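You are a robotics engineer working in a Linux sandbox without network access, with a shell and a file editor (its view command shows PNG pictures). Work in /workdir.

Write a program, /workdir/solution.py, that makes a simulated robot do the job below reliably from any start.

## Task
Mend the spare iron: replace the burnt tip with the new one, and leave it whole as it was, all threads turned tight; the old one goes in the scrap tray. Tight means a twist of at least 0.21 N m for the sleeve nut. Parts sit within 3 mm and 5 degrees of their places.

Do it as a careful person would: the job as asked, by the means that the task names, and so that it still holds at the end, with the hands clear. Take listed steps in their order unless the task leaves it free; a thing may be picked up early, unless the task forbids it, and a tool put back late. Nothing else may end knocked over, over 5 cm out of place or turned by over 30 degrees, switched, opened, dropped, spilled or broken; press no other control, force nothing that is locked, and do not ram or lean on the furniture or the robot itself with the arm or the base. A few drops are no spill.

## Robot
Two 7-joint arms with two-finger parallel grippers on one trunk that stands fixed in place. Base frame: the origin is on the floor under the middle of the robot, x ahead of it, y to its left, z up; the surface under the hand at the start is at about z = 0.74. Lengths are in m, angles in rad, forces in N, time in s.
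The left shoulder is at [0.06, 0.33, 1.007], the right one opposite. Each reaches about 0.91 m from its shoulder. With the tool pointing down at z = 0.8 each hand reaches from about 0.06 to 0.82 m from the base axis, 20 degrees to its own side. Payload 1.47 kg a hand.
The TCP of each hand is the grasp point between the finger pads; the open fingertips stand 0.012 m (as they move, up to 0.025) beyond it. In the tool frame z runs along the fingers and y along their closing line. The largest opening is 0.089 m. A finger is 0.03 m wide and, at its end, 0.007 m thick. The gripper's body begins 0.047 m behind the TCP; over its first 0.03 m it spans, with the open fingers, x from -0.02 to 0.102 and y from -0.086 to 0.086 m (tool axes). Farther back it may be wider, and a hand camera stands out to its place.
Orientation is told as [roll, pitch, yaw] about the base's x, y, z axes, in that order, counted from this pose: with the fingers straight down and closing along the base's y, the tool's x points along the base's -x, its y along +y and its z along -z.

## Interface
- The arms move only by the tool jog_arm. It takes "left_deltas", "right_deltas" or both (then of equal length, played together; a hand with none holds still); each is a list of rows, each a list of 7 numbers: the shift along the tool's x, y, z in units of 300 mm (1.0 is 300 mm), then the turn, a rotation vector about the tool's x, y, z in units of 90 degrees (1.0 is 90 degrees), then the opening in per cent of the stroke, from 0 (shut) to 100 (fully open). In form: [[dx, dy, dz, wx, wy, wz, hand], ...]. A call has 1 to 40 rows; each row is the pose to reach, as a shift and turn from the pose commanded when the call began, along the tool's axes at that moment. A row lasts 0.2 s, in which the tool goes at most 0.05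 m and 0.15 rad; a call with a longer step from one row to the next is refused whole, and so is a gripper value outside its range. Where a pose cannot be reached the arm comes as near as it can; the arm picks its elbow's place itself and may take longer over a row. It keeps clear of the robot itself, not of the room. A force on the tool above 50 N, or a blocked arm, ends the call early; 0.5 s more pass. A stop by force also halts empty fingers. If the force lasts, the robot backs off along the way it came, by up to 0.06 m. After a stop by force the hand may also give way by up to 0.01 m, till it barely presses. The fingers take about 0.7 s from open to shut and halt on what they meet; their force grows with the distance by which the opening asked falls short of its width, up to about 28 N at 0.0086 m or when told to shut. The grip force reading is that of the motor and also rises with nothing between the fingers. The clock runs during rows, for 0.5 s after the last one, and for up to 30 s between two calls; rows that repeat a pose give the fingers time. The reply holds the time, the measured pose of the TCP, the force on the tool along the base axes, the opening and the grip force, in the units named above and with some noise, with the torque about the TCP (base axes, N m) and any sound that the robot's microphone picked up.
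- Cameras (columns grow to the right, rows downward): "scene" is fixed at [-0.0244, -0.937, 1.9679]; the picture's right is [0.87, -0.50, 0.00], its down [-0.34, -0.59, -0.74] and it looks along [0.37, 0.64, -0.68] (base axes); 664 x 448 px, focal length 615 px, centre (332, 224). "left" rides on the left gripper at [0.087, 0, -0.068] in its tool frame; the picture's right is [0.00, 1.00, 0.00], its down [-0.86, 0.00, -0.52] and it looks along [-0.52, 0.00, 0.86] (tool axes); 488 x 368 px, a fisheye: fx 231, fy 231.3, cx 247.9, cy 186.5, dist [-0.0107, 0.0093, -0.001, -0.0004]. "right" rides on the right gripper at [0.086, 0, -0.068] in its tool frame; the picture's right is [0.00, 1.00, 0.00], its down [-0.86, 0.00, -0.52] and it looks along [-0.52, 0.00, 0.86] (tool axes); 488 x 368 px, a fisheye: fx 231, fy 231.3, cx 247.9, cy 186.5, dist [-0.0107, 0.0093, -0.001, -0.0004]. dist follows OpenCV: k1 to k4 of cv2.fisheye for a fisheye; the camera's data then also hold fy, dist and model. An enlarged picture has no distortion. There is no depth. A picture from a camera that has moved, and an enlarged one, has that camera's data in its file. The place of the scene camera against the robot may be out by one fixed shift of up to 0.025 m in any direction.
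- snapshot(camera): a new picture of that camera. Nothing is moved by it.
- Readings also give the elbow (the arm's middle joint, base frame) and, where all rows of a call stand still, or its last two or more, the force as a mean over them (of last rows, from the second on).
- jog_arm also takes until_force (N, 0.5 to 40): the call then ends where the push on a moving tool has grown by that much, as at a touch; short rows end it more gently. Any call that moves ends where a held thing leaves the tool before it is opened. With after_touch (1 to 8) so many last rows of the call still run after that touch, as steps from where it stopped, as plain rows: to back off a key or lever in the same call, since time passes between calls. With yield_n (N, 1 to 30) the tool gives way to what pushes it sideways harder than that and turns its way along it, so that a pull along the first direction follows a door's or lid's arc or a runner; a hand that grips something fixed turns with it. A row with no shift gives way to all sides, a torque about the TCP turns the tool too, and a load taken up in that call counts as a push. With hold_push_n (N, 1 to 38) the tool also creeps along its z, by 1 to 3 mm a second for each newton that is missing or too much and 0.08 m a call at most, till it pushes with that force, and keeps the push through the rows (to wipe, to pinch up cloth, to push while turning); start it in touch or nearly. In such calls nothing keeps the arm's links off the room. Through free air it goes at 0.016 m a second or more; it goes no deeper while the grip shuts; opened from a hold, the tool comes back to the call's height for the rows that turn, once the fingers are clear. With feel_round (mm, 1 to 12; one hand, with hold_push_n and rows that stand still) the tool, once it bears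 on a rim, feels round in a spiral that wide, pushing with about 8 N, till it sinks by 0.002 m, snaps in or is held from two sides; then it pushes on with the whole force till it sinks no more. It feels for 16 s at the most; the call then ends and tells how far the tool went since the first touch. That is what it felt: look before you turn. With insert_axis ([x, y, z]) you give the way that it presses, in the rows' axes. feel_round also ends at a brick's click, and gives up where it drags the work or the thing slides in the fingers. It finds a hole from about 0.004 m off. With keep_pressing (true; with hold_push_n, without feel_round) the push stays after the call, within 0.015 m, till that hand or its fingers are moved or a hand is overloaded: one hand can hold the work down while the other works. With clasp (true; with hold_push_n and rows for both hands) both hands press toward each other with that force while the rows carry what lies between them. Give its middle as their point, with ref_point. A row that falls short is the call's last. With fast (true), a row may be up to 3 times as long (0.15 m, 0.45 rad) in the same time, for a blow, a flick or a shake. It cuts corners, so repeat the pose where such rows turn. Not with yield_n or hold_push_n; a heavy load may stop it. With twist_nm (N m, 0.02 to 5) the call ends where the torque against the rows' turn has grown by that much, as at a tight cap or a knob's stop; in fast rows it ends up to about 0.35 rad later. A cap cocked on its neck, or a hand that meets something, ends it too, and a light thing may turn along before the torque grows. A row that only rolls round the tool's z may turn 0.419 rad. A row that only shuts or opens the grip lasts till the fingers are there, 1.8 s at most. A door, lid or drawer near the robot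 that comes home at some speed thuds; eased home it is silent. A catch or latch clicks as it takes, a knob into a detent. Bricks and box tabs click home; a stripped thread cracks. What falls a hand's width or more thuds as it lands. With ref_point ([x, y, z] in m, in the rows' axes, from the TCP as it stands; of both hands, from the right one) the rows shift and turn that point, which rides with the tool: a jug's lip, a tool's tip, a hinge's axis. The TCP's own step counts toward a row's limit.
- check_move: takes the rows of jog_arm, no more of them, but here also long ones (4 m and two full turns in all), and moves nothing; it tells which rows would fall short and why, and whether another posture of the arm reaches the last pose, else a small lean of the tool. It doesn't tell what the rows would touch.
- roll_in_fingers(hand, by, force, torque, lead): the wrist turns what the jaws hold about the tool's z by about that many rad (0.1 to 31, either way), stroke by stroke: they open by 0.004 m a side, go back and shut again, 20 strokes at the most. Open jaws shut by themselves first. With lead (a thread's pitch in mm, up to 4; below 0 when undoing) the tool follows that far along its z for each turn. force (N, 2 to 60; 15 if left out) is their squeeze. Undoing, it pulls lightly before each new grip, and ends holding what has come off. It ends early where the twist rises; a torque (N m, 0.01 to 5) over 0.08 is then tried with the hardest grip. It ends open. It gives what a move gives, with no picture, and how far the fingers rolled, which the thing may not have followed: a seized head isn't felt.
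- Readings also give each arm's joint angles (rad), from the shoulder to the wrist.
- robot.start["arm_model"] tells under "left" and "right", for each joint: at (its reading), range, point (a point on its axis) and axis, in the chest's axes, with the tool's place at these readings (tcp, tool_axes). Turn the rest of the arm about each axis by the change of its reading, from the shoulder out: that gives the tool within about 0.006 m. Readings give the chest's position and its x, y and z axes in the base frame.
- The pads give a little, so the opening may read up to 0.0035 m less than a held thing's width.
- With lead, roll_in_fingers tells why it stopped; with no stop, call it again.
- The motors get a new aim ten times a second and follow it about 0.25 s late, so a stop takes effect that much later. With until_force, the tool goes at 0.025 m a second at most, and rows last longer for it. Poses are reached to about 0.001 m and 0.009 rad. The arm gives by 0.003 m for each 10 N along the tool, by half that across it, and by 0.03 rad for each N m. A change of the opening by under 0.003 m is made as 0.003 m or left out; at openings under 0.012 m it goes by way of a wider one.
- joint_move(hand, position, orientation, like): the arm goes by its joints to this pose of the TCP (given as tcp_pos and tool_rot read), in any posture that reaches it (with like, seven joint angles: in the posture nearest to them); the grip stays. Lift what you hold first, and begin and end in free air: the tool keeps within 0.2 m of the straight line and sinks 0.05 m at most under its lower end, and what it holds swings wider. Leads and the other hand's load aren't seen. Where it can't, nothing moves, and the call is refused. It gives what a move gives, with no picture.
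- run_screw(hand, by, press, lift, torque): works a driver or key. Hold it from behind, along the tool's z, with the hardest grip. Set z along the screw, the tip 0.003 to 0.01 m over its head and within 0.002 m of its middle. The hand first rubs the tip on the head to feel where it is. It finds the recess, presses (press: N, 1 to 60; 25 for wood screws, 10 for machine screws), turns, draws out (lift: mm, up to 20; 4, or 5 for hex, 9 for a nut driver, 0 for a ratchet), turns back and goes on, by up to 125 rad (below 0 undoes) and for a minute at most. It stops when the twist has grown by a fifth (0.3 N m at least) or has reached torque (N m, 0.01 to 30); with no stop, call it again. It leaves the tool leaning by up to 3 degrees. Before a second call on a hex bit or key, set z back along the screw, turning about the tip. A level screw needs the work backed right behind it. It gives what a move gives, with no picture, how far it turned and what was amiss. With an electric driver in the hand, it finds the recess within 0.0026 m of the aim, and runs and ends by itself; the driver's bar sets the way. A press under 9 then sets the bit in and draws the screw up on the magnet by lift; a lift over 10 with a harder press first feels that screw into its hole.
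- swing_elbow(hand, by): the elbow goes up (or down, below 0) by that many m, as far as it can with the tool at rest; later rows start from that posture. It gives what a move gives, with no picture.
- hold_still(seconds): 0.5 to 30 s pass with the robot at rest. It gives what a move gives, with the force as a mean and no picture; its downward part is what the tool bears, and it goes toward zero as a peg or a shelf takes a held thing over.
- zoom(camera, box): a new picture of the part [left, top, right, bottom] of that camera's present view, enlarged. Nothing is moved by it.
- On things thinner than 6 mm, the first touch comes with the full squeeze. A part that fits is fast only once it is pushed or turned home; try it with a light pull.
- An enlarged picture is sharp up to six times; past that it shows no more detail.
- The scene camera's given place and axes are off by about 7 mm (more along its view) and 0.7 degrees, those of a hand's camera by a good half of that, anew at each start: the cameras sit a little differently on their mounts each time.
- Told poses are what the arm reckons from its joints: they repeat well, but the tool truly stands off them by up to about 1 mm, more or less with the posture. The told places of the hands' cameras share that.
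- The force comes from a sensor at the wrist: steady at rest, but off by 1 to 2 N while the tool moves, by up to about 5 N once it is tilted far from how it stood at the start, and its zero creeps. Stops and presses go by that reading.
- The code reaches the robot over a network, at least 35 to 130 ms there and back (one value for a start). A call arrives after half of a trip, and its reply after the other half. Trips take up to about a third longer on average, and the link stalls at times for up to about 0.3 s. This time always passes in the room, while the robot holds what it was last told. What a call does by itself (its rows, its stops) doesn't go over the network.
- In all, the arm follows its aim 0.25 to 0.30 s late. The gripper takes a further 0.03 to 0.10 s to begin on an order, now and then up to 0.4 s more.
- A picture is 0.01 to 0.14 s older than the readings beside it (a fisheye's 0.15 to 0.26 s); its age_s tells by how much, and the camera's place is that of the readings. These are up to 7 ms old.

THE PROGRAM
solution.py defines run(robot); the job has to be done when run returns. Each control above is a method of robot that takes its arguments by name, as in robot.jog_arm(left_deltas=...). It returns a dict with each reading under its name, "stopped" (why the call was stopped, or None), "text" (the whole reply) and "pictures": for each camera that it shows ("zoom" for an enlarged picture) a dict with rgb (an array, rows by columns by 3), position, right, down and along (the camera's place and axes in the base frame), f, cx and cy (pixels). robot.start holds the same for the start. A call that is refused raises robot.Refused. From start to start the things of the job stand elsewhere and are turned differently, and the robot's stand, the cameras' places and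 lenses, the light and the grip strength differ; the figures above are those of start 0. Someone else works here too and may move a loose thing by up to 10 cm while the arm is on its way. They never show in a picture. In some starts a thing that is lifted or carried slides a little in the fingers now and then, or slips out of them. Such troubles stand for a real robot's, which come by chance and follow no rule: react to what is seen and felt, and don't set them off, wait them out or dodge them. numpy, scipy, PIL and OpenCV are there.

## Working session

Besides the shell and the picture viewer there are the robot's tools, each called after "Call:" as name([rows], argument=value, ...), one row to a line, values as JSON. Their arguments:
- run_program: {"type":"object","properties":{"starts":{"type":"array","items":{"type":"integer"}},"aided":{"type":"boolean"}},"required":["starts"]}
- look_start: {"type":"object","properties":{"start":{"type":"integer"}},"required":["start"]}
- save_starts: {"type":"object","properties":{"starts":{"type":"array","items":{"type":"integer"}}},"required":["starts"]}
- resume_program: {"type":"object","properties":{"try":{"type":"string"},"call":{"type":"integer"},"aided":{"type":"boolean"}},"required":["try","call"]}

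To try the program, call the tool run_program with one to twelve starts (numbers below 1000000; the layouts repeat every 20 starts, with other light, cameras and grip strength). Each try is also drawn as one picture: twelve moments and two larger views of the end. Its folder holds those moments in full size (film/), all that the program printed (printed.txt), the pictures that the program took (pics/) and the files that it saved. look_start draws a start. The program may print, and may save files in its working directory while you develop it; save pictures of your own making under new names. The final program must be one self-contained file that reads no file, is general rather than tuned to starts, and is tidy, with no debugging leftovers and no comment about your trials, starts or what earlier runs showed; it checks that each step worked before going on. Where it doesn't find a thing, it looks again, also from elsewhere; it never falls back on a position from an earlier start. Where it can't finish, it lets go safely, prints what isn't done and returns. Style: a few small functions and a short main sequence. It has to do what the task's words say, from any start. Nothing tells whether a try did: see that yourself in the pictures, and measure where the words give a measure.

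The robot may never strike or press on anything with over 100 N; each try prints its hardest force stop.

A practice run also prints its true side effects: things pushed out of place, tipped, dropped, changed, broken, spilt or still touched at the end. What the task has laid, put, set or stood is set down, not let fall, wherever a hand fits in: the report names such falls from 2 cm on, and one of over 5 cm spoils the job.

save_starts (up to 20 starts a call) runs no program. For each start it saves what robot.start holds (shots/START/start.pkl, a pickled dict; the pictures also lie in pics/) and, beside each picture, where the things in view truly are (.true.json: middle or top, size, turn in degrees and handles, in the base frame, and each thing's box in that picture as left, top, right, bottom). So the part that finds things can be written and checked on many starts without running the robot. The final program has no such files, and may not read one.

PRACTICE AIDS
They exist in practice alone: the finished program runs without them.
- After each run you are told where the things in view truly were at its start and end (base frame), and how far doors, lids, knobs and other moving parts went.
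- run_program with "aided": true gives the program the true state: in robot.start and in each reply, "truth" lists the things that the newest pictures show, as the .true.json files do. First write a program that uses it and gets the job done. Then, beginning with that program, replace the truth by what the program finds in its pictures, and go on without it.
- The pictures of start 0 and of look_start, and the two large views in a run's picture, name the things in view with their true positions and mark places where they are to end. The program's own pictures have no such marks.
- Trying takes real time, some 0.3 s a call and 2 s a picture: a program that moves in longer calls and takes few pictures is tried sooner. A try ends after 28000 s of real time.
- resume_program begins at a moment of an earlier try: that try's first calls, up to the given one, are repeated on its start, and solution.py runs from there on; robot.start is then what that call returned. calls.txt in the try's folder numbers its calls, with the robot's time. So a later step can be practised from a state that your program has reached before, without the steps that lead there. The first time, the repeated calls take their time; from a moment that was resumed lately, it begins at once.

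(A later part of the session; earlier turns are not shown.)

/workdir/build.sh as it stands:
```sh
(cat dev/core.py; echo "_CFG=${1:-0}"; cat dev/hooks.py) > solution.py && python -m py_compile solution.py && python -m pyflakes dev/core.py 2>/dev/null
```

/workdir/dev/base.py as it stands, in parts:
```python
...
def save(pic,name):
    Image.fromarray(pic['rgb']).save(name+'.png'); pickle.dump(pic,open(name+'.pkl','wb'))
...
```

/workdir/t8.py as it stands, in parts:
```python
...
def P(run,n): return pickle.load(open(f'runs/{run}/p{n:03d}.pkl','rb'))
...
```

```bash
cd /workdir && sed -n 320,535p dev/core.py
```

```text
        views = []
        for side in (-0.08, 0.08):
            hand.travel(np.array([x, y + side, OVERVIEW]), 0.0)
            views.append(hand.glance())
        for guess in iron_guesses(views):
            hand.travel(at(guess, 1.02), 0.0)
            close = [hand.zoom(guess + 0.01 * UP, 0.06)]
            guess, score = close[0].find(IRON, guess, 0.02)
            if score < 0.3:
                continue
            low, high = yaw_range(guess)
            for yaw in np.linspace(high, high - STROKE, 4):
                hand.move(at(guess, 0.93), yaw, rest=2)
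                close.append(hand.zoom(guess + 0.02 * UP, 0.05))
            iron, error = calibrate(close, guess)
            if error < 0.001:
                return iron
            hand.fix[:] = 0
    raise Trouble("the iron was not found")


def find_plate(grey, allowed, cells):
    """The three pegs of the stand, the grey rectangle that lies alone on the mat."""
    side = span(0.08, CELL)
    found = []
    for yaw in np.arange(0, np.pi, 0.06):
        turned = (side[:, None] + 1j * side) * np.exp(-1j * yaw)
        beyond = np.maximum(np.abs(turned.real) - 0.06, np.abs(turned.imag) - 0.023)
        core, rim = beyond < 0, (beyond >= 0) & (beyond < 0.01)
        score = (cv2.filter2D((grey & allowed).astype(np.float32), -1, core / core.sum())
                 - cv2.filter2D(grey.astype(np.float32), -1, rim / rim.sum()))
        found.append((score.max(), cells.reshape(-1, 3)[score.argmax()], np.array([np.cos(yaw), np.sin(yaw), 0])))
    score, middle, along = max(found, key=lambda item: item[0])
    return [middle + along * peg for peg in (-0.04, 0, 0.04)] if score > 0.4 else []


def depth_below(part, axis):
    """How far a part reaches below its middle."""
    return part.length / 2 * abs(axis[2]) + part.width / 2 * np.hypot(*axis[:2])


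def identify(view, part, point):
    """The foot and axis with which a part rests near a point, upright, upside down or lying, and the score."""
    def fits(axes, middle, surface, half, step):
        shifts = grid(span(half, step), span(half, step), [0])
        for axis in axes:
            foot = at(middle, surface + depth_below(part, axis)) - axis * part.length / 2
            foot, score = view.match(part.profile, foot, shifts, axis)
            yield foot, axis, score - (surface - TABLE) * 3

    def lying(headings):
        return [unit(np.array([np.cos(heading), np.sin(heading), part.sag])) for heading in headings]

    found = []
    rough = sorted(fits(lying(np.arange(0, 2 * np.pi, 0.07)), point, TABLE, 0.016, 0.0012), key=lambda fit: -fit[2])
    for foot, axis, _ in rough[:4] + list(fits([UP, -UP], point, TABLE, 0.016, 0.0008)):
        axes = [axis] if abs(axis[2]) > 0.9 else lying(np.arctan2(axis[1], axis[0]) + span(0.04, 0.02))
        middle = foot + axis * part.length / 2
        for surface in (TABLE, TRAY_FLOOR, PLATE):
            nearer = middle + (view.eye - middle) * (surface - TABLE) / (view.eye[2] - middle[2])
            found += fits(axes, nearer, surface, 0.002, 0.0004)
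    return max(found, key=lambda fit: fit[2])


class Bench:
    """What is known of the bench: the iron, the bare mat, what is in the hand's way, and the loose parts."""

    def __init__(self, hand, iron):
        self.hand, self.iron, self.cells = hand, iron, sheet(iron, TABLE)
        self.range = np.linalg.norm(self.cells - at(iron, TABLE), axis=-1)
        self.places, self.failed, self.first_sights = {}, [], []
        self.floor, low = self.range < 0.2, self.range < 0.06
        for side in (0.06, -0.12):
            self.first_sights.append((side, self.overview(side)))
            low |= self.bare | ndimage.binary_dilation(self.red, iterations=4)
        self.floor = ndimage.binary_fill_holes(ndimage.binary_closing(np.pad(low, 8, "edge"), iterations=6))[8:-8, 8:-8]
        tall = ~self.floor & (np.linalg.norm(self.cells[..., :2], axis=-1) > np.linalg.norm(iron[:2]))
        self.tall = self.columns(tall, 5, (TABLE + 0.01, TABLE + 0.04, TABLE + 0.075, TABLE + 0.11))

    def columns(self, mask, every, heights):
        return np.concatenate([self.cells[::every, ::every][mask[::every, ::every]] + UP * (z - TABLE) for z in heights])

    def tint(self, view, z):
        """The hue at a height over the cells, counted from the mat's."""
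        hue = cv2.GaussianBlur(view.sample(view.hue, sheet(self.iron, z)), (0, 0), 1.0)
        seen = view.sample(view.light, self.cells).mean(2) > 3
        return hue - np.median(hue[self.floor & seen], 0)

    def look(self):
        """Take in the mat, the tray and the low things from where the hand is."""
        view = self.view = self.hand.glance()
        self.bare = np.linalg.norm(self.tint(view, TABLE), axis=-1) < 0.065
        self.room = ndimage.distance_transform_edt(ndimage.binary_closing(self.bare)) * CELL
        tint = self.tint(view, TRAY_RIM - 0.004)
        self.red = ndimage.binary_closing(tint[..., 0] - tint[..., 1:].max(-1) > 0.6, iterations=5)
        self.red = ndimage.binary_opening(ndimage.binary_fill_holes(self.red), iterations=6)
        labels, count = ndimage.label(self.red)
        self.tray = None
        for k in range(count):
            middle, size, _ = cv2.minAreaRect(self.cells[labels == k + 1, :2].astype(np.float32))
            if np.abs(np.sort(size) - [0.086, 0.122]).max() < 0.018:
                self.tray = at(middle, TRAY_FLOOR)
        low = ndimage.binary_erosion(self.floor & ~self.bare) & ~ndimage.binary_dilation(self.red, iterations=5)
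        rim = self.red & ~ndimage.binary_erosion(self.red, iterations=3)
        self.clutter = np.concatenate([self.columns(low, 3, [PLATE]), self.columns(rim, 2, [PLATE, TRAY_RIM]),
                                       self.columns(low & (self.range < 0.05), 3, [BLOCK])])
        return view

    def overview(self, side):
        self.hand.travel(at(self.iron + [0, side, 0], OVERVIEW), 0.0)
        return self.look()

    def cell(self, point):
        return tuple(np.clip(np.round((point - self.cells[0, 0])[:2] / CELL).astype(int), 0, len(self.cells) - 1))

    def obstacles(self, target=None):
        """Balls (x, y, z, radius, weight) of all that the hand should keep off."""
        clutter = self.clutter
        if target in self.places:
            foot, axis = self.places[target]
            spine = foot + np.outer(np.linspace(0, target.length, 12), axis)
            spine += (spine - self.view.eye) * ((spine[:, 2] - TABLE) / (self.view.eye[2] - spine[:, 2]))[:, None]
            apart = np.linalg.norm(clutter[:, None, :2] - spine[:, :2], axis=-1).min(1)
            clutter = clutter[apart > target.width / 2 + 0.005]
        balls = [[*at(self.iron, z), 0.015, 30] for z in np.arange(0.78, 0.885, 0.012)]
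        balls += [[*(foot + axis * height), part.width / 2, 30] for part, (foot, axis) in self.places.items()
                  if part != target for height in np.linspace(0.005, part.length - 0.005, 5)]
        points = np.concatenate([clutter, self.tall])
        return np.concatenate([balls, np.c_[points, np.zeros(len(points)), np.ones(len(points))]])

    def changes(self, before, view):
        """The middles of the small patches that look different from what they did."""
        cells = sheet(self.iron, TABLE + 0.007)
        change = cv2.GaussianBlur(view.sample(view.light, cells) - before.sample(before.light, cells), (0, 0), 1.2)
        changed = np.linalg.norm(change - np.median(change[self.floor], 0), axis=-1) > 0.16
        changed = ndimage.binary_closing(ndimage.binary_opening(changed), iterations=3)
        labels, count = ndimage.label(changed & ndimage.binary_dilation(self.floor, iterations=15))
        patches = [cells[labels == k + 1] for k in range(count)]
        return [patch.mean(0) for patch in patches if 20 < len(patch) < 900]

    def on_stand(self):
        """The foot of the new tip if it stands on one of the stand's pegs."""
        tint = np.linalg.norm(self.tint(self.view, PLATE), axis=-1)
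        pegs = find_plate((tint > 0.065) & (tint < 0.25), self.floor, sheet(self.iron, PLATE))
        if not pegs:
            return None
        self.hand.travel(at(pegs[1], TRAVEL), 0.0)
        view = self.hand.zoom(pegs[1] + 0.02 * UP, 0.08)
        foot, score = max((view.find(NEW_TIP.profile, peg, 0.01) for peg in pegs), key=lambda fit: fit[1])
        return foot if score > 0.33 else None

    def search(self, part):
        """Look over the bench for a loose part and remember how it rests."""
        last = self.places.pop(part, [self.hand.pos])[0]
        found = [(None, None, 0.33)]
        for side, before in sorted(self.first_sights, key=lambda sight: abs(self.iron[1] + sight[0] - last[1])):
            view = self.overview(side)
            if part is NEW_TIP:
                found.append((self.on_stand(), UP, 1))
                if found[-1][0] is not None:
                    break
                found.pop()
                view = self.overview(side)
            for point in sorted(self.changes(before, view), key=lambda point: np.linalg.norm((point - last)[:2]))[:8]:
                close = self.hand.zoom(point, 0.09)
                foot, axis, score = identify(close, part, point)
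                if part.width != NEW_TIP.width or self.is_burnt(close, foot, axis) == (part is OLD_TIP):
                    found.append((foot, axis, score))
                if found[-1][2] > 0.5:
                    break
            if found[-1][2] > 0.5:
                break
        foot, axis, _ = max(found, key=lambda fit: fit[2])
        if foot is None:
            raise Trouble(f"the {part.name} was not found")
        self.places[part] = foot, axis

    def is_burnt(self, view, foot, axis):
        """Whether the tip at a place is much darker than what lies round it."""
        shank = foot + np.outer(np.linspace(0.003, 0.035, 12), axis) + grid(*[span(0.002, 0.002)] * 2, [0])[:, None]
        return view.sample(view.light, shank).mean() - np.median(view.light.mean(2)) < -0.35

    def spots(self):
        """Places on the bare mat with room for the fingers, the roomiest and nearest to the iron first."""
        reach = np.linalg.norm(self.cells[..., :2] - SHOULDER, axis=-1)
        usable = self.floor & (reach < 0.67) & (reach > 0.3) & (self.room > 0.035)
        score = np.where(usable, np.minimum(self.room, 0.07) - 0.2 * self.range, -1)
        return [spot for spot in peaks(score, self.cells, 8, 0.035) if usable[self.cell(spot)]]


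def risk(grip, balls):
    """How much of the hand comes too near to the obstacles."""
    finger = np.array([[-0.015, 0.002, -0.01], [0.015, 0.018, FINGER]]) + [0, grip.width / 2, 0]
    boxes = np.array([finger, *HAND_BOXES])
    balls = balls[np.linalg.norm(balls[:, :3] - grip.tcp, axis=1) < (0.36 if grip.tilt > 0 else 0.18)]
    local = (balls[:, :3] - grip.tcp) @ attitude(grip.yaw, grip.tilt)
    local[:, 1] = np.abs(local[:, 1])
    gaps = np.linalg.norm(local[:, None] - np.clip(local[:, None], boxes[:, 0], boxes[:, 1]), axis=-1)
    nearness = np.maximum(1 - (gaps - balls[:, 3:4]) / [0.007, 0.015, 0.025, 0.02, 0.025], 0)
    return (nearness ** 2 * [3, 1, 1, 1, 1]).max(1, initial=0) @ balls[:, 4]


def yaws_over(point, count=28):
    return np.linspace(*yaw_range(point), count)


def finger_depth(tilt):
    """How far the fingers reach below the TCP."""
    return FINGER * np.cos(tilt) + 0.015 * abs(np.sin(tilt))


def headings(point, axis, quarter_turns):
    """The yaws in the wrist's range that put the camera on the axis's side, plus some quarter turns."""
    low, high = yaw_range(point)
    yaws = low + (np.arctan2(-axis[1], -axis[0]) + np.array(quarter_turns) * np.pi / 2 - low) % (2 * np.pi)
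    return yaws[yaws < high + 0.2]
```

```bash
cd /workdir && sh build.sh 0; ls runs; nproc; ls shots | head -30
```

```text
002_start0
003_start0
004_start0
005_start0
006_start0
007_start0
009_start0
009_start11
009_start15
009_start17
009_start18
009_start4
009_start5
009_start8
010_start0
011_start0
012_start1
012_start10
012_start11
012_start15
012_start2
012_start3
012_start4
012_start5
012_start6
012_start7
012_start8
012_start9
013_start5
2
0
1
10
11
12
13
14
15
16
17
18
19
2
3
4
5
6
7
8
9
```

View /workdir/start0/pics/000_right.png

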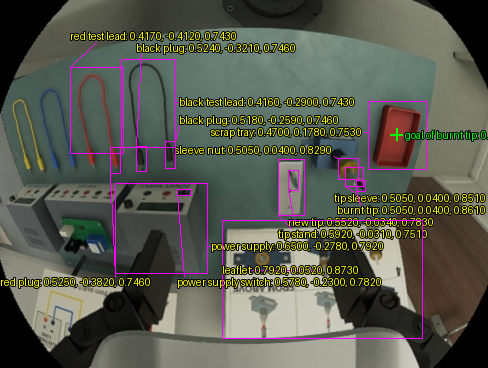

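Call:
run_program(starts=[13,14,16], aided=true)

```text
start 13: the program ran to its end; ended at 383 s after 401 calls; force stops 0; side effects: iron nut on the floor; picture: runs/014_start13/film.png
truly, at the start (base frame, m): new tip middle [0.344, -0.165, 0.783], turned -102.0 degrees; tip sleeve middle [0.405, -0.01, 0.851], turned -90.0 degrees; sleeve nut middle [0.405, -0.01, 0.829], turned -90.0 degrees; burnt tip middle [0.405, -0.01, 0.861], turned -90.0 degrees; scrap tray top [0.37, 0.128, 0.744], turned -90.0 degrees; scrap tray middle [0.37, 0.128, 0.753], turned -90.0 degrees; tip stand middle [0.384, -0.173, 0.751], turned -12.0 degrees; power supply switch middle [0.478, -0.279, 0.782], turned to -12.0 degrees (shut -12.0, open 12.0); leaflet middle [0.596, -0.019, 0.873], turned -95.0 degrees; black plug middle [0.418, -0.309, 0.746], turned -90.0 degrees; power supply middle [0.55, -0.328, 0.792], turned -90.0 degrees; black test lead middle [0.317, -0.34, 0.743]
truly, at the end (base frame, m): new tip middle [0.405, -0.01, 0.861], turned -101.0 degrees; tip sleeve middle [0.405, -0.009, 0.851], turned -89.0 degrees; sleeve nut middle [0.479, 1.442, 0.015], turned 79.0 degrees; burnt tip middle [0.372, 0.129, 0.75], turned -166.0 degrees; scrap tray top [0.37, 0.128, 0.744], turned -90.0 degrees; leaflet middle [0.596, -0.019, 0.873], turned -95.0 degrees; scrap tray middle [0.37, 0.128, 0.753], turned -90.0 degrees; tip stand middle [0.384, -0.173, 0.751], turned -12.0 degrees; power supply switch middle [0.478, -0.279, 0.782], turned to -12.0 degrees (shut -12.0, open 12.0)
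truly, parts that move: power supply switch turns from -12 (shut) to 12 (open) degrees: -12 at the start, -12 to -12 on the way, -12 at the end
the sleeve nut slipped out of the fingers
the arm does not reach there
the arm does not reach there
the arm does not reach there
the arm does not reach there
the arm does not reach there
the arm does not reach there
the arm does not reach there
the arm does not reach there
the arm does not reach there
Not done: fasten the sleeve nut, and all after that

start 14: the program ran to its end; ended at 662 s after 484 calls; force stops 0; side effects: none; picture: runs/014_start14/film.png
truly, at the start (base frame, m): new tip middle [0.443, -0.109, 0.783], turned -63.0 degrees; tip sleeve middle [0.405, 0.04, 0.851], turned -90.0 degrees; sleeve nut middle [0.405, 0.04, 0.829], turned -90.0 degrees; burnt tip middle [0.405, 0.04, 0.861], turned -90.0 degrees; scrap tray top [0.37, 0.178, 0.744], turned -90.0 degrees; power supply switch middle [0.478, -0.23, 0.782], turned to -12.0 degrees (shut -12.0, open 12.0); tip stand middle [0.478, -0.091, 0.751], turned 27.0 degrees; power supply middle [0.55, -0.278, 0.792], turned -90.0 degrees; black plug middle [0.418, -0.259, 0.746], turned -90.0 degrees; black plug middle [0.424, -0.321, 0.746], turned -90.0 degrees; leaflet middle [0.689, 0.043, 0.873], turned -89.0 degrees; black test lead middle [0.316, -0.29, 0.743]; scrap tray middle [0.37, 0.178, 0.753], turned -90.0 degrees; red plug middle [0.425, -0.382, 0.746], turned -90.0 degrees; red test lead middle [0.317, -0.412, 0.743]; red plug middle [0.417, -0.444, 0.746], turned -90.0 degrees
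truly, at the end (base frame, m): new tip middle [0.443, -0.109, 0.783], turned -63.0 degrees; tip sleeve middle [0.372, 0.175, 0.764], turned 97.0 degrees; sleeve nut middle [0.317, 0.055, 0.747], turned 65.0 degrees; burnt tip middle [0.514, 0.14, 0.771], turned 10.0 degrees; scrap tray top [0.37, 0.178, 0.744], turned -90.0 degrees; leaflet middle [0.689, 0.043, 0.873], turned -89.0 degrees; scrap tray middle [0.37, 0.178, 0.753], turned -90.0 degrees; tip stand middle [0.478, -0.091, 0.751], turned 27.0 degrees
truly, parts that move: power supply switch turns from -12 (shut) to 12 (open) degrees: -12 at the start, -12 to -12 on the way, -12 at the end
something is in the way where the burnt tip should go
something is in the way where the burnt tip should go
something is in the way where the burnt tip should go
something is in the way where the burnt tip should go
something is in the way where the burnt tip should go
something is in the way where the burnt tip should go
something is in the way where the burnt tip should go
something is in the way where the burnt tip should go
Not done: scrap the burnt tip, and all after that

start 16: the program ran to its end; ended at 462 s after 270 calls; force stops 0; side effects: none; picture: runs/014_start16/film.png
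truly, at the start (base frame, m): new tip middle [0.427, -0.059, 0.783], turned -116.0 degrees; tip sleeve middle [0.405, 0.09, 0.851], turned -90.0 degrees; sleeve nut middle [0.405, 0.09, 0.829], turned -90.0 degrees; burnt tip middle [0.405, 0.09, 0.861], turned -90.0 degrees; scrap tray top [0.37, 0.228, 0.744], turned -90.0 degrees; tip stand middle [0.463, -0.076, 0.751], turned -26.0 degrees; power supply switch middle [0.478, -0.179, 0.782], turned to -12.0 degrees (shut -12.0, open 12.0); black plug middle [0.418, -0.209, 0.746], turned -90.0 degrees; power supply middle [0.55, -0.228, 0.792], turned -90.0 degrees; black test lead middle [0.317, -0.24, 0.743]; black plug middle [0.424, -0.271, 0.746], turned -90.0 degrees; leaflet middle [0.7, 0.103, 0.873], turned -88.0 degrees; scrap tray middle [0.37, 0.228, 0.753], turned -90.0 degrees; red plug middle [0.425, -0.332, 0.746], turned -90.0 degrees; red test lead middle [0.317, -0.362, 0.743]
truly, at the end (base frame, m): new tip middle [0.405, 0.09, 0.861], turned -115.0 degrees; tip sleeve middle [0.405, 0.09, 0.85], turned -93.0 degrees; sleeve nut middle [0.405, 0.09, 0.829], turned -35.0 degrees; burnt tip middle [0.37, 0.227, 0.75], turned -161.0 degrees; scrap tray top [0.37, 0.228, 0.744], turned -90.0 degrees; scrap tray middle [0.37, 0.228, 0.753], turned -90.0 degrees; tip stand middle [0.463, -0.076, 0.751], turned -26.0 degrees; leaflet middle [0.7, 0.103, 0.873], turned -88.0 degrees; power supply switch middle [0.478, -0.179, 0.782], turned to -12.0 degrees (shut -12.0, open 12.0); black plug middle [0.418, -0.209, 0.746], turned -90.0 degrees; power supply middle [0.55, -0.228, 0.792], turned -90.0 degrees
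truly, parts that move: power supply switch turns from -12 (shut) to 12 (open) degrees: -12 at the start, -12 to -12 on the way, -12 at the end
the sleeve nut does not come off
The iron has its new tip and is tight.
```

```bash
cd /workdir && grep -v '^ #' runs/014_start14/log.txt | cut -c1-170 | head -90; echo; grep -v '^ #' runs/014_start16/log.txt | cut -c1-170 | head -150
```

```text
      TRUE new tip [0.443, -0.109, 0.783] tilt 0 yaw -63.0
      TRUE tip sleeve [0.405, 0.04, 0.851] tilt 0 yaw -90.0
      TRUE sleeve nut [0.405, 0.04, 0.829] tilt 0 yaw -90.0
      TRUE burnt tip [0.405, 0.04, 0.861] tilt 0 yaw -90.0
      TRUE tip stand [0.478, -0.091, 0.751] tilt 0 yaw 27.0
      TRUE scrap tray [0.37, 0.178, 0.753] tilt 0 yaw -90.0
>> find_iron
<< find ([0.4096, 0.042, 0.83],0.5724) 
<< find ([0.4096, 0.042, 0.83],0.5734) 
<< find ([0.4084, 0.0442, 0.83],0.468) 
<< find ([0.4098, 0.037, 0.83],0.4323) 
<< find ([0.4026, 0.0352, 0.83],0.4431) 
<< find ([0.4007, 0.0418, 0.83],0.4332) 
<< calibrate ([0.4055, 0.0398, 0.83],0.0001893) [-0.004, -0.0038, 0.0015, -0.002, -0.0058, -0.004]
<< find_iron [0.4055, 0.0398, 0.83] 
>> search new tip
<< find ([0.4437, -0.1091, 0.752],0.6873) 
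<< find ([0.4822, -0.0987, 0.752],0.1154) 
<< find ([0.5095, -0.0765, 0.752],0.03882) 
>> take_off sleeve nut
   ONIRON 7 10.3 ([0.4055, 0.0398, 0.8218],0.5592) seatonly 0.5592
<< on_iron [0.4055, 0.0398, 0.8218] 
>> unscrew [0.4055, 0.0398, 0.8218]
      HELD sleeve nut [-0.0002, -0.0001, 0.0211] tilt 0 yaw -90.0
      HELD sleeve nut [-0.0023, -0.0012, 0.0208] tilt 0 yaw 168.0
      HELD sleeve nut [-0.0004, -0.0002, 0.0209] tilt 0 yaw 168.0
      HELD sleeve nut [-0.0028, -0.0011, 0.0212] tilt 0 yaw -35.0
      TRUE sleeve nut [0.405, 0.04, 0.831] tilt 0 yaw -35.0
      HELD sleeve nut [-0.0002, -0.0004, 0.0214] tilt 0 yaw -36.0
      HELD sleeve nut [-0.0026, -0.0012, 0.0199] tilt 0 yaw 120.0
      TRUE sleeve nut [0.405, 0.04, 0.833] tilt 0 yaw 120.0
      HELD sleeve nut [-0.0002, -0.0003, 0.0211] tilt 0 yaw 18.0
      HELD sleeve nut [-0.0022, -0.0013, 0.0203] tilt 0 yaw 176.0
      TRUE sleeve nut [0.405, 0.04, 0.835] tilt 0 yaw 176.0
      HELD sleeve nut [-0.0003, -0.0003, 0.0204] tilt 0 yaw 175.0
>> park
<< choose (([0.3141, 0.056, 0.7678],0.2395,0,0.0296),0.06317,[0.3135, 0.0558, 0.74],[0.0015, 0.0024, 1.0]) 
      HELD sleeve nut [-0.0023, -0.0009, 0.0205] tilt 1 yaw 65.0
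      TRUE sleeve nut [0.317, 0.055, 0.747] tilt 0 yaw 65.0
>> take_off sleeve nut
   ONIRON 7 10.3 ([0.4047, 0.0402, 0.8206],0.108) seatonly 0.108
<< take_off True 
>> take_off sleeve
   ONIRON 7 9.55 ([0.4055, 0.0402, 0.8304],0.5242) seatonly 0.5242
<< on_iron [0.4055, 0.0398, 0.8304] 
>> pull_off sleeve [0.4055, 0.0398, 0.8304]
      HELD tip sleeve [0.0004, -0.0011, 0.0176] tilt 0 yaw -82.0
      TRUE burnt tip [0.406, 0.038, 0.925] tilt 2 yaw -82.0
>> park
      TRUE burnt tip [0.405, 0.038, 0.941] tilt 2 yaw -82.0
<< choose (([0.3235, -0.0342, 0.7784],0.09315,0,0.0144),0.04465,[0.3235, -0.0342, 0.74],[0.0, 0.0, 1.0]) 
      TRUE burnt tip [0.323, -0.035, 0.941] tilt 2 yaw -91.0
      TRUE burnt tip [0.323, -0.036, 0.825] tilt 2 yaw -91.0
      TRUE burnt tip [0.324, -0.036, 0.776] tilt 2 yaw -91.0
      TRUE burnt tip [0.324, -0.035, 0.771] tilt 0 yaw -91.0
      TRUE tip sleeve [0.324, -0.035, 0.761] tilt 0 yaw -91.0
>> take_off sleeve
   ONIRON 7 9.55 ([0.4051, 0.0406, 0.8288],0.1215) seatonly 0.1215
<< take_off True 
>> scrap burnt tip
   ONIRON 7 5.4 ([0.4047, 0.0406, 0.8404],0.01516) seatonly 6.434e-05
>> search burnt tip
<< changes ([0.1757, -0.3038, 0.747],[0.2071, 0.1263, 0.747],[0.3195, 0.0561, 0.747],[0.3667, 0.2198, 0.747]) 
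<< identify ([0.426, 0.0249, 0.802],[-0.0, -0.0, -1.0],0.1962) 
   SHADE [5.37 5.39 5.31] 4.86
<< is_burnt False 
<< identify ([0.3182, 0.0605, 0.806],[-0.0, -0.0, -1.0],0.5896) 
   SHADE [4.69 4.76 4.71] 5.03
<< is_burnt False 
<< identify ([0.4313, 0.1777, 0.7454],[-0.0024, -1.0, 0.0],0.3246) 
   SHADE [4.95 3.9  3.77] 4.78
<< is_burnt True 
<< identify ([0.3234, -0.0338, 0.74],[0.0, 0.0, 1.0],0.3703) 
   SHADE [4.71 4.79 4.73] 4.92
<< is_burnt False 
<< identify ([0.323, 0.1458, 0.802],[-0.0, -0.0, -1.0],0.3573) 
   SHADE [5.   4.36 4.27] 4.87
<< is_burnt False 
<< identify ([0.3801, 0.2215, 0.7454],[-0.9998, 0.0216, 0.0],0.329) 
   SHADE [4.79 3.71 3.58] 4.88
<< is_burnt True 
<< identify ([0.6257, 0.0236, 0.802],[-0.0, -0.0, -1.0],0.2526) 
   SHADE [3.9  3.93 3.87] 4.79
<< is_burnt True 
<< identify ([0.5958, -0.0431, 0.7454],[0.0108, 0.9999, 0.0],0.2624) 
   SHADE [5.1 5.1 5. ] 4.71
<< is_burnt False 
<< changes ([0.188, -0.2679, 0.747],[0.202, 0.0135, 0.747],[0.3201, 0.0529, 0.747],[0.3326, -0.0395, 0.747]) 
<< identify ([0.4234, 0.0751, 0.74],[0.0, 0.0, 1.0],0.1734) 
   SHADE [5.17 5.2  5.15] 4.84

      TRUE new tip [0.427, -0.059, 0.783] tilt 0 yaw -116.0
      TRUE tip sleeve [0.405, 0.09, 0.851] tilt 0 yaw -90.0
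      TRUE sleeve nut [0.405, 0.09, 0.829] tilt 0 yaw -90.0
      TRUE burnt tip [0.405, 0.09, 0.861] tilt 0 yaw -90.0
      TRUE tip stand [0.463, -0.076, 0.751] tilt 0 yaw -26.0
      TRUE scrap tray [0.37, 0.228, 0.753] tilt 0 yaw -90.0
>> find_iron
<< find ([0.4034, 0.0936, 0.83],0.4123) 
<< find ([0.4034, 0.0936, 0.83],0.4121) 
<< find ([0.4023, 0.0943, 0.83],0.3079) 
<< find ([0.4064, 0.0915, 0.83],0.2715) 
<< find ([0.4053, 0.0867, 0.83],0.3194) 
<< find ([0.4004, 0.0884, 0.83],0.3048) 
<< calibrate ([0.4034, 0.0901, 0.83],0.0001422) [-0.0033, -0.0024, 0.0074, 0.0053, 0.0006, -0.0004]
<< find_iron [0.4034, 0.0901, 0.83] 
>> search new tip
<< find ([0.4872, -0.0839, 0.752],0.05212) 
<< find ([0.4609, -0.0675, 0.752],0.131) 
<< find ([0.4245, -0.0585, 0.752],0.6527) 
>> take_off sleeve nut
   ONIRON 7 10.3 ([0.4026, 0.0901, 0.8238],0.5467) seatonly 0.5277
<< on_iron [0.4034, 0.0901, 0.8238] 
>> unscrew [0.4034, 0.0901, 0.8238]
      HELD sleeve nut [0.0004, -0.0, 0.0229] tilt 0 yaw -90.0
      TRUE sleeve nut [0.405, 0.09, 0.831] tilt 0 yaw -35.0
      TRUE sleeve nut [0.405, 0.09, 0.833] tilt 0 yaw 120.0
      TRUE sleeve nut [0.405, 0.09, 0.835] tilt 0 yaw 175.0
>> park
<< choose (([0.3117, 0.1062, 0.7685],0.2979,0,0.0293),0.05504,[0.3114, 0.1061, 0.7401],[0.005, -0.0026, 1.0]) 
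      TRUE sleeve nut [0.312, 0.105, 0.747] tilt 0 yaw 63.0
>> take_off sleeve nut
   ONIRON 7 10.3 ([0.4026, 0.0901, 0.8206],0.138) seatonly 0.138
<< take_off True 
>> take_off sleeve
   ONIRON 7 9.55 ([0.4038, 0.0905, 0.8292],0.4818) seatonly 0.4818
<< on_iron [0.4034, 0.0901, 0.8292] 
>> pull_off sleeve [0.4034, 0.0901, 0.8292]
      HELD tip sleeve [-0.0014, -0.0003, 0.0161] tilt 1 yaw -83.0
>> park
<< choose (([0.3356, -0.0059, 0.778],0.1164,0,0.0144),0.6193,[0.3354, -0.0058, 0.74],[-0.0013, -0.0062, 1.0]) 
      TRUE tip sleeve [0.338, -0.006, 0.76] tilt 0 yaw -93.0
>> take_off sleeve
   ONIRON 7 9.55 ([0.4042, 0.0909, 0.8296],0.1292) seatonly 0.1292
<< take_off True 
>> scrap burnt tip
   ONIRON 7 5.4 ([0.403, 0.0901, 0.8316],0.6759) seatonly 0.6706
<< on_iron [0.4034, 0.0901, 0.8316] 
>> pull_off burnt tip [0.4034, 0.0901, 0.8316] 1.047
      HELD burnt tip [0.003, 0.0012, 0.0133] tilt 0 yaw -83.0
>> lay_in_tray
<< choose (([0.3663, 0.2303, 0.7754],-4.383,0,0.0108),0.6914,[0.3588, 0.2525, 0.7486],[0.2785, -0.8189, 0.5019]) 
      HELD burnt tip [0.0029, 0.0007, 0.0141] tilt 60 yaw -65.0
      TRUE burnt tip [0.37, 0.227, 0.75] tilt 90 yaw -161.0
>> scrap burnt tip
>> search burnt tip
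<< changes ([0.1776, -0.249, 0.747],[0.3151, 0.1044, 0.747],[0.3446, -0.0114, 0.747],[0.3692, 0.2278, 0.747]) 
<< identify ([0.3573, 0.2565, 0.7494],[0.3407, -0.9402, 0.0],0.5481) 
   SHADE [4.57 4.39 4.29] 5.08
<< is_burnt True 
<< scrap True 
>> put_on new tip
   ONIRON 7 5.4 ([0.4026, 0.0893, 0.8416],0.004972) seatonly -0.01282
>> pick new tip 1
<< choose (([0.4245, -0.0585, 0.793],-0.009875,0,0.0107),0.002963) 
<< find ([0.4254, -0.0587, 0.752],0.542) 
      HELD new tip [-0.0015, -0.0005, 0.0101] tilt 0 yaw -116.0
<< pick True 
>> fit
      TRUE new tip [0.405, 0.09, 0.861] tilt 0 yaw -115.0
>> put_on new tip
   ONIRON 7 5.4 ([0.4026, 0.0901, 0.8316],0.5257) seatonly 0.5156
<< on_iron [0.4034, 0.0901, 0.8316] 
<< put_on True 
>> put_on sleeve
   ONIRON 7 9.55 ([0.4038, 0.0909, 0.8288],0.1768) seatonly 0.1768
>> pick sleeve 1
<< choose (([0.3354, -0.0058, 0.778],0.2166,0,0.0145),0.06498) 
<< find ([0.3366, -0.0067, 0.74],0.5572) 
<< pick True 
>> fit
      TRUE tip sleeve [0.405, 0.09, 0.851] tilt 0 yaw -93.0
>> put_on sleeve
   ONIRON 7 9.55 ([0.403, 0.0901, 0.8316],0.5717) seatonly 0.5663
<< on_iron [0.4034, 0.0901, 0.8316] 
<< put_on True 
>> fasten sleeve nut
>> put_on sleeve nut
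   ONIRON 7 10.3 ([0.4026, 0.0901, 0.821],0.1314) seatonly 0.1314
>> pick sleeve nut 1
<< choose (([0.3114, 0.1061, 0.7681],-0.00206,0,0.0299),0.000618) 
<< find ([0.3114, 0.1052, 0.7401],0.5007) 
      HELD sleeve nut [-0.0007, -0.0008, 0.0199] tilt 0 yaw 63.0
<< pick True 
>> fit
      TRUE sleeve nut [0.405, 0.09, 0.835] tilt 0 yaw 65.0
<< fasten False 
>> fasten sleeve nut
>> put_on sleeve nut
   ONIRON 7 10.3 ([0.4026, 0.0901, 0.8302],0.5423) seatonly 0.264
<< on_iron [0.4034, 0.0901, 0.8302] 
>> pull_off sleeve nut [0.4034, 0.0901, 0.8302]
      HELD sleeve nut [-0.001, -0.0005, 0.0234] tilt 0 yaw 65.0
!! pull_off the sleeve nut does not come off
!! put_on the sleeve nut does not come off
!! fasten the sleeve nut does not come off
>> let_go
>> fasten sleeve nut
>> put_on sleeve nut
   ONIRON 7 10.3 ([0.4026, 0.0901, 0.829],0.5482) seatonly 0.3029
<< on_iron [0.4034, 0.0901, 0.829] 
<< put_on True 
   ONIRON 7 10.3 ([0.4026, 0.0901, 0.8298],0.5569) seatonly 0.2729
<< on_iron [0.4034, 0.0901, 0.8298] 
>> screw_on [0.4034, 0.0901, 0.8298]
      TRUE sleeve nut [0.405, 0.09, 0.833] tilt 0 yaw 22.0
      TRUE sleeve nut [0.405, 0.09, 0.831] tilt 0 yaw -27.0
      TRUE sleeve nut [0.405, 0.09, 0.829] tilt 0 yaw -177.0
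>> tighten
<< tighten True 
   ONIRON 7 10.3 ([0.4042, 0.0901, 0.823],0.3977) seatonly 0.3871
<< on_iron [0.4034, 0.0901, 0.823] 
<< fasten True 
```

```bash
cd /workdir && grep -n -B14 -A14 'left the tool' runs/014_start13/log.txt | cut -c1-230; echo ------; grep -n -A12 '>> pull_off sleeve' runs/014_start14/log.txt | cut -c1-230
```

```text
113-      TRUE sleeve nut [0.405, -0.01, 0.835] tilt 0 yaw 171.0
114- #86 jog_ t132 n11 g44  p 0.4058 -0.0093 0.8556 r -0.002 0.0 2.074 F 0.3 -0.1 -0.2 T 0.0 w 0.0393 0.1 q7 1.815 
115- #87 jog_ t132 n1 g44  p 0.406 -0.0096 0.8556 r -0.002 0.0 2.077 F 0.2 -0.1 -0.2 T 0.0 w 0.0393 0.0 q7 1.812 
116- #88 jog_ t133 n1 g44 {'until_force': 4.0} p 0.406 -0.0096 0.8556 r -0.002 0.0 2.077 F 0.2 -0.1 -0.1 T 0.0 w 0.0393 0.0 q7 1.812 
117- #89 jog_ t134 n2 g0  p 0.4054 -0.0099 0.8556 r 0.004 0.001 2.079 F -1.53 -1.21 0.58 T 0.01 w 0.0296 27.8 q7 1.81 
118- #90 jog_ t137 n11 g0  p 0.405 -0.0095 0.8559 r 0.002 0.005 0.302 F -2.1 -1.2 -0.1 T 0.01 w 0.0296 27.7 q7 -2.648 
119- #91 jog_ t139 n7 g0 {'until_force': 5.0} p 0.4058 -0.0092 0.8621 r 0.004 0.003 0.296 F -0.2 -0.5 -0.7 T 0.0 w 0.0296 27.8 q7 -2.646 
120- #92 jog_ t144 n18 g0 {'until_force': 12.0} p 0.406 -0.0093 0.9319 r 0.004 0.002 0.296 F 0.4 -0.3 -0.9 T -0.01 w 0.0296 28.2 q7 -2.681 
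121->> park
122- #93 jog_ t144 n1 g0  p 0.4059 -0.0094 0.9559 r 0.004 0.002 0.296 F 0.0 -0.1 -0.7 T 0.0 w 0.0296 27.6 q7 -2.688 
123- #94 jog_ t146 n3 g0  p 0.406 -0.0092 0.9555 r -0.005 0.0 0.297 F 0.31 -0.23 -0.71 T 0.01 w 0.0296 27.8 q7 -2.679 
124- #95 snapshot {'camera': 'right'} 
125- #96 check_move {} every row is in reach
126-<< choose (([0.3133, 0.0046, 0.7681],0.1722,0,0.0296),0.07188,[0.3137, 0.0047, 0.74],[0.0003, -0.002, 1.0]) 
127: #97 jog_ t147 n5 g0  p 0.3136 0.0047 0.9547 r -0.003 -0.005 0.173 F -0.38 -0.13 -0.07 T 0.0 w 0.0 21.4 q7 -2.445 | stopped in row 5 (right hand): the held thing left the tool; the commanded pose is now the measured one heard:
128-      TRUE sleeve nut [0.252, 0.172, 0.755] tilt 93 yaw 97.0
129-!! park the sleeve nut slipped out of the fingers
130-!! take_off the sleeve nut slipped out of the fingers
131->> let_go
132- #98 jog_ t148 n1 g0 {'until_force': 12.0} p 0.3135 0.0045 0.9545 r -0.003 -0.004 0.173 F 0.4 -0.3 -0.4 T 0.01 w 0.0 21.0 q7 -2.447  heard: thud
133-      TRUE sleeve nut [0.298, 0.431, 0.102] tilt 91 yaw 76.0
134->> take_off sleeve nut
135- #99 jog_ t150 n5 g0  p 0.4058 -0.0092 0.9555 r 0.002 0.006 0.173 F 0.37 -0.17 -0.2 T 0.0 w 0.0 20.9 q7 -2.564  heard: thud
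136-      TRUE sleeve nut [0.368, 0.817, 0.015] tilt 90 yaw 81.0
137- #100 zoom {'camera': 'right', 'box': [169, 89, 328, 248]} 
138-      TRUE sleeve nut [0.371, 0.834, 0.015] tilt 90 yaw 81.0
139-   ONIRON 7 10.3 ([0.4057, -0.0097, 0.8202],0.1294) seatonly 0.1294
140-<< take_off True 
141->> take_off sleeve
------
150:>> pull_off sleeve [0.4055, 0.0398, 0.8304]
151- #105 jog_ t157 n3 g37  p 0.4053 0.0402 0.9552 r 0.0 0.0 0.239 F -0.4 0.39 0.06 T 0.0 w 0.0329 0.1 q7 -2.531 
152- #106 jog_ t158 n3 g37  p 0.4048 0.0395 0.9285 r 0.0 0.0 0.239 F 0.19 0.79 -0.19 T 0.0 w 0.0329 0.1 q7 -2.522 
153- #107 jog_ t162 n13 g37 {'until_force': 4.0} p 0.4055 0.0397 0.8688 r 0.0 0.0 0.239 F 0.6 0.6 0.7 T 0.0 w 0.0329 0.1 q7 -2.499 
154- #108 jog_ t163 n2 g0  p 0.4051 0.0402 0.8686 r 0.0 0.0 0.241 F -0.12 2.16 0.17 T 0.0 w 0.0144 27.8 q7 -2.498 
155-      HELD tip sleeve [0.0004, -0.0011, 0.0176] tilt 0 yaw -82.0
156- #109 jog_ t167 n18 g0 {'until_force': 12.0} p 0.4059 0.0392 0.939 r 0.0 0.0 0.239 F 0.3 0.6 -0.6 T 0.0 w 0.0144 28.5 q7 -2.525 
157-      TRUE burnt tip [0.406, 0.038, 0.925] tilt 2 yaw -82.0
158->> park
159- #110 jog_ t168 n1 g0  p 0.4056 0.0392 0.9546 r 0.0 0.002 0.239 F 0.3 -0.2 -0.9 T 0.0 w 0.0144 27.9 q7 -2.529 
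160-      TRUE burnt tip [0.405, 0.038, 0.941] tilt 2 yaw -82.0
161- #111 jog_ t169 n3 g0  p 0.4055 0.0394 0.9551 r 0.0 0.0 0.239 F 0.24 -0.01 -0.72 T 0.0 w 0.0144 27.9 q7 -2.529 
162- #112 snapshot {'camera': 'right'} 
```

View /workdir/runs/014_start13/film.png

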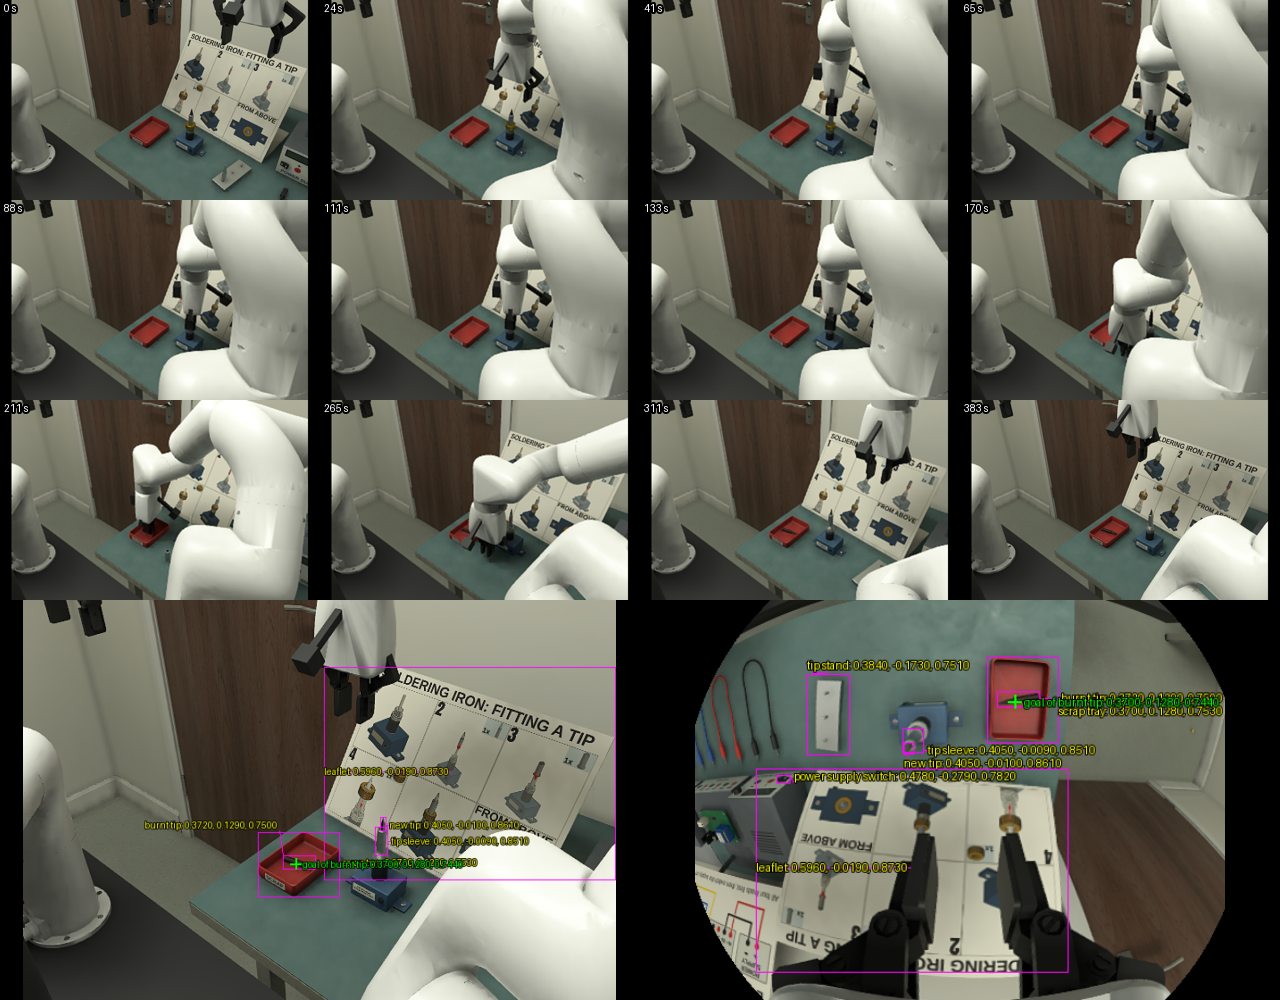

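```bash
cd /workdir && for s in 5 7; do grep -n -B9 -A5 'left the tool' runs/012_start$s/log.txt | cut -c1-200; echo; done; grep -n -A25 '>> fasten' runs/014_start13/log.txt | grep -v check_move | cut -c1-200 | head -50
```

```text
250- #168 jog_ t298 n8 g56  p 0.5157 0.145 0.7945 r 0.002 -0.002 -2.449 F -0.04 0.24 0.27 T 0.01 w 0.0496 0.0 q7 0.29 
251- #169 zoom {'camera': 'right', 'box': [166, 149, 321, 304]} 
252-<< find ([0.5166, 0.1466, 0.74],0.6993) 
253- #170 jog_ t299 n1 g56  p 0.5159 0.1466 0.7945 r 0.002 -0.002 -2.438 F -0.1 0.2 0.6 T 0.01 w 0.0496 0.1 q7 0.281 
254->> grasp sleeve nut [0.5166, 0.1466, 0.74]
255- #171 jog_ t300 n6 g56 {'until_force': 4.0} p 0.5156 0.1469 0.7674 r 0.002 -0.002 -2.438 F -0.4 0.4 0.5 T 0.0 w 0.0496 0.0 q7 0.304 
256- #172 jog_ t302 n2 g0  p 0.5161 0.1465 0.7676 r 0.002 -0.002 -2.443 F -0.01 0.03 0.62 T 0.01 w 0.0296 27.9 q7 0.307 
257- #173 jog_ t304 n6 g0 {'until_force': 12.0} p 0.5162 0.1464 0.7874 r 0.002 -0.002 -2.443 F -0.2 0.3 -0.5 T 0.0 w 0.0296 28.1 q7 0.3 
258->> fit 0.8274
259: #174 jog_ t306 n5 g0  p 0.5162 0.1466 0.939 r -0.002 -0.002 -2.444 F -0.3 0.5 0.5 T 0.01 w 0.0 22.8 q7 0.25 | stopped in row 5 (right hand): the held thing left the tool; the commanded pose is no
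260-      TRUE sleeve nut [0.491, 0.195, 0.748] tilt 180 yaw 157.0
261-!! fit the sleeve nut slipped out of the fingers
262- #175 jog_ t307 n4 g0  p 0.5151 0.1458 1.0461 r 0.0 0.0 -2.444 F 0.2 0.4 0.5 T 0.01 w 0.0 22.2 q7 0.171 
263- #176 snapshot {'camera': 'right'} 

207-<< find ([0.3205, -0.1497, 0.752],0.6294) 
208- #138 jog_ t234 n1 g34  p 0.3198 -0.1493 0.8544 r 0.0 -0.002 -3.046 F 0.0 -0.1 0.1 T 0.0 w 0.0312 0.1 q7 0.415 
209->> grasp new tip [0.3205, -0.1497, 0.752]
210- #139 jog_ t237 n13 g34 {'until_force': 4.0} p 0.32 -0.1495 0.7932 r 0.0 -0.004 -3.046 F -0.1 0.0 0.0 T 0.01 w 0.0312 0.1 q7 0.447 
211- #140 jog_ t239 n2 g0  p 0.3199 -0.1495 0.7932 r 0.0 -0.004 -3.046 F -0.22 0.12 0.31 T 0.0 w 0.0108 28.7 q7 0.447 
212-      HELD new tip [0.0022, -0.0003, 0.0102] tilt 0 yaw -53.0
213- #141 jog_ t241 n6 g0 {'until_force': 12.0} p 0.3202 -0.149 0.8133 r 0.002 -0.004 -3.046 F 0.4 -0.3 -0.4 T 0.01 w 0.0108 28.1 q7 0.431 
214->> fit 0.83
215- #142 jog_ t242 n4 g0  p 0.32 -0.1502 0.9548 r 0.002 -0.004 -3.046 F 0.1 -0.2 -0.4 T 0.0 w 0.0108 27.8 q7 0.4 
216: #143 jog_ t244 n8 g0  p 0.3201 -0.1491 0.9548 r 0.002 0.0 0.061 F 0.1 -0.2 -0.2 T 0.01 w 0.0 22.4 q7 -2.433 | stopped in row 8 (right hand): the held thing left the tool; the commanded pose is no
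217-      TRUE new tip [0.262, -0.16, 0.746] tilt 90 yaw 96.0
218-!! fit the new tip slipped out of the fingers
219- #144 jog_ t245 n3 g0  p 0.3201 -0.149 1.0598 r 0.004 -0.002 0.061 F 0.2 0.1 0.3 T 0.0 w 0.0 22.2 q7 -2.438 
220- #145 snapshot {'camera': 'right'} 

279:>> fasten sleeve nut
280->> put_on sleeve nut
281- #183 zoom {'camera': 'right', 'box': [169, 89, 329, 248]} 
282-   ONIRON 7 10.3 ([0.4049, -0.0085, 0.8202],0.1217) seatonly 0.1217
283->> pick sleeve nut 1
284->> search sleeve nut
285- #184 jog_ t284 n6 g32  p 0.4051 0.0505 1.0603 r 0.005 -0.002 0.0 F -0.1 0.04 0.22 T 0.0 w 0.0283 0.0 q7 -1.85 
286- #185 snapshot {'camera': 'right'} 
287-<< changes ([0.2136, -0.3328, 0.747],[0.2132, 0.1547, 0.747],[0.2088, -0.0863, 0.747],[0.2187, -0.0182, 0.747]) 
288- #186 zoom {'camera': 'right', 'box': [149, 73, 252, 176]} 
289-<< identify ([0.419, -0.0195, 0.7668],[-0.0, -0.0, -1.0],0.4047) 
290- #187 zoom {'camera': 'right', 'box': [217, 24, 325, 132]} 
291-<< identify ([0.3365, 0.1021, 0.755],[-0.0024, -1.0, 0.0],0.412) 
292- #188 zoom {'camera': 'right', 'box': [248, 38, 354, 144]} 
293-<< identify ([0.3811, 0.1478, 0.755],[-0.9587, -0.2844, 0.0],0.4042) 
294- #189 zoom {'camera': 'right', 'box': [71, 40, 164, 134]} 
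295-<< identify ([0.3391, -0.1666, 0.755],[-0.987, 0.1609, 0.0],0.2737) 
296- #190 zoom {'camera': 'right', 'box': [150, 0, 254, 51]} 
297-<< identify ([0.207, -0.0026, 0.755],[0.3872, -0.922, 0.0],0.185) 
298- #191 zoom {'camera': 'right', 'box': [195, 0, 301, 53]} 
299-<< identify ([0.2238, 0.0408, 0.755],[-0.9938, 0.1114, 0.0],0.06074) 
300- #192 zoom {'camera': 'right', 'box': [110, 0, 210, 49]} 
301-<< identify ([0.2102, -0.0695, 0.755],[-0.9941, -0.1082, 0.0],0.101) 
302- #193 zoom {'camera': 'right', 'box': [82, 133, 165, 216]} 
303-<< identify ([0.529, -0.1939, 0.755],[0.7317, 0.6816, 0.0],0.2282) 
304- #194 jog_ t299 n7 g32  p 0.4058 -0.1302 1.0594 r -0.002 -0.003 0.002 F -0.15 -0.56 -0.14 T 0.0 w 0.0283 0.0 q7 -1.962 
--
343:>> fasten sleeve nut
344->> put_on sleeve nut
345- #220 jog_ t314 n6 g32  p 0.4058 -0.0093 0.9548 r 0.001 0.001 0.002 F 0.34 0.73 -0.37 T 0.01 w 0.0283 0.1 q7 -1.812 
346- #221 zoom {'camera': 'right', 'box': [169, 88, 329, 248]} 
347-   ONIRON 7 10.3 ([0.4049, -0.0089, 0.821],0.1285) seatonly 0.1285
348->> pick sleeve nut 1
349->> search sleeve nut
350- #222 jog_ t316 n6 g32  p 0.4056 0.0512 1.0604 r 0.003 0.001 0.002 F -0.02 0.0 0.24 T 0.0 w 0.0283 0.1 q7 -1.847 
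351- #223 snapshot {'camera': 'right'} 
352-<< changes ([0.2143, 0.0659, 0.747],[0.2186, -0.3269, 0.747],[0.3482, -0.178, 0.747],[0.3722, 0.1361, 0.747]) 
353- #224 zoom {'camera': 'right', 'box': [158, 213, 240, 295]} 
354-<< identify ([0.7399, -0.0745, 0.755],[0.2867, 0.958, 0.0],0.4882) 
355- #225 zoom {'camera': 'right', 'box': [124, 174, 206, 256]} 
356-<< identify ([0.6343, -0.1457, 0.755],[0.4976, 0.8674, 0.0],0.3027) 
357- #226 zoom {'camera': 'right', 'box': [120, 141, 208, 229]} 
358-<< identify ([0.5549, -0.1132, 0.755],[0.3993, 0.9168, 0.0],0.2025) 
359- #227 zoom {'camera': 'right', 'box': [285, 147, 372, 234]} 
360-<< identify ([0.5615, 0.2301, 0.755],[0.5544, -0.8323, 0.0],0.1488) 
361- #228 zoom {'camera': 'right', 'box': [99, 163, 181, 245]} 
362-<< identify ([0.5794, -0.1635, 0.74],[0.0, 0.0, 1.0],0.1369) 
363- #229 zoom {'camera': 'right', 'box': [307, 211, 389, 293]} 
364-<< identify ([0.7488, 0.2979, 0.755],[-0.5048, 0.8632, 0.0],0.5326) 
--
```

```bash
cd /workdir && cat > t9.py <<'E'
from t8 import *
from PIL import Image
run=sys.argv[1]; ns=[int(a) for a in sys.argv[2:]]
ims=[]
for n in ns:
    p=P(run,n); im=Image.fromarray(p['rgb']); print(n,im.size,p['f'],p.get('age_s')); ims.append(im)
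W=sum(i.width for i in ims[:3]); rows=(len(ims)+2)//3; H=max(i.height for i in ims)
o=Image.new('RGB',(max(i.width for i in ims)*min(3,len(ims)),H*rows))
for k,i in enumerate(ims): o.paste(i,((k%3)*max(j.width for j in ims),(k//3)*H))
o.save('v.png')
E
grep -E '^ #[0-9]+ (zoom|snap)' runs/014_start16/log.txt | head -9 | cut -c1-80
```

```text
 #3 snapshot {'camera': 'right'} 
 #5 snapshot {'camera': 'right'} 
 #7 zoom {'camera': 'right', 'box': [196, 86, 301, 192]} 
 #9 zoom {'camera': 'right', 'box': [182, 117, 316, 251]} 
 #12 zoom {'camera': 'right', 'box': [181, 117, 315, 251]} 
 #15 zoom {'camera': 'right', 'box': [182, 117, 316, 252]} 
 #18 zoom {'camera': 'right', 'box': [182, 117, 316, 251]} 
 #22 snapshot {'camera': 'right'} 
 #24 snapshot {'camera': 'right'} 
```

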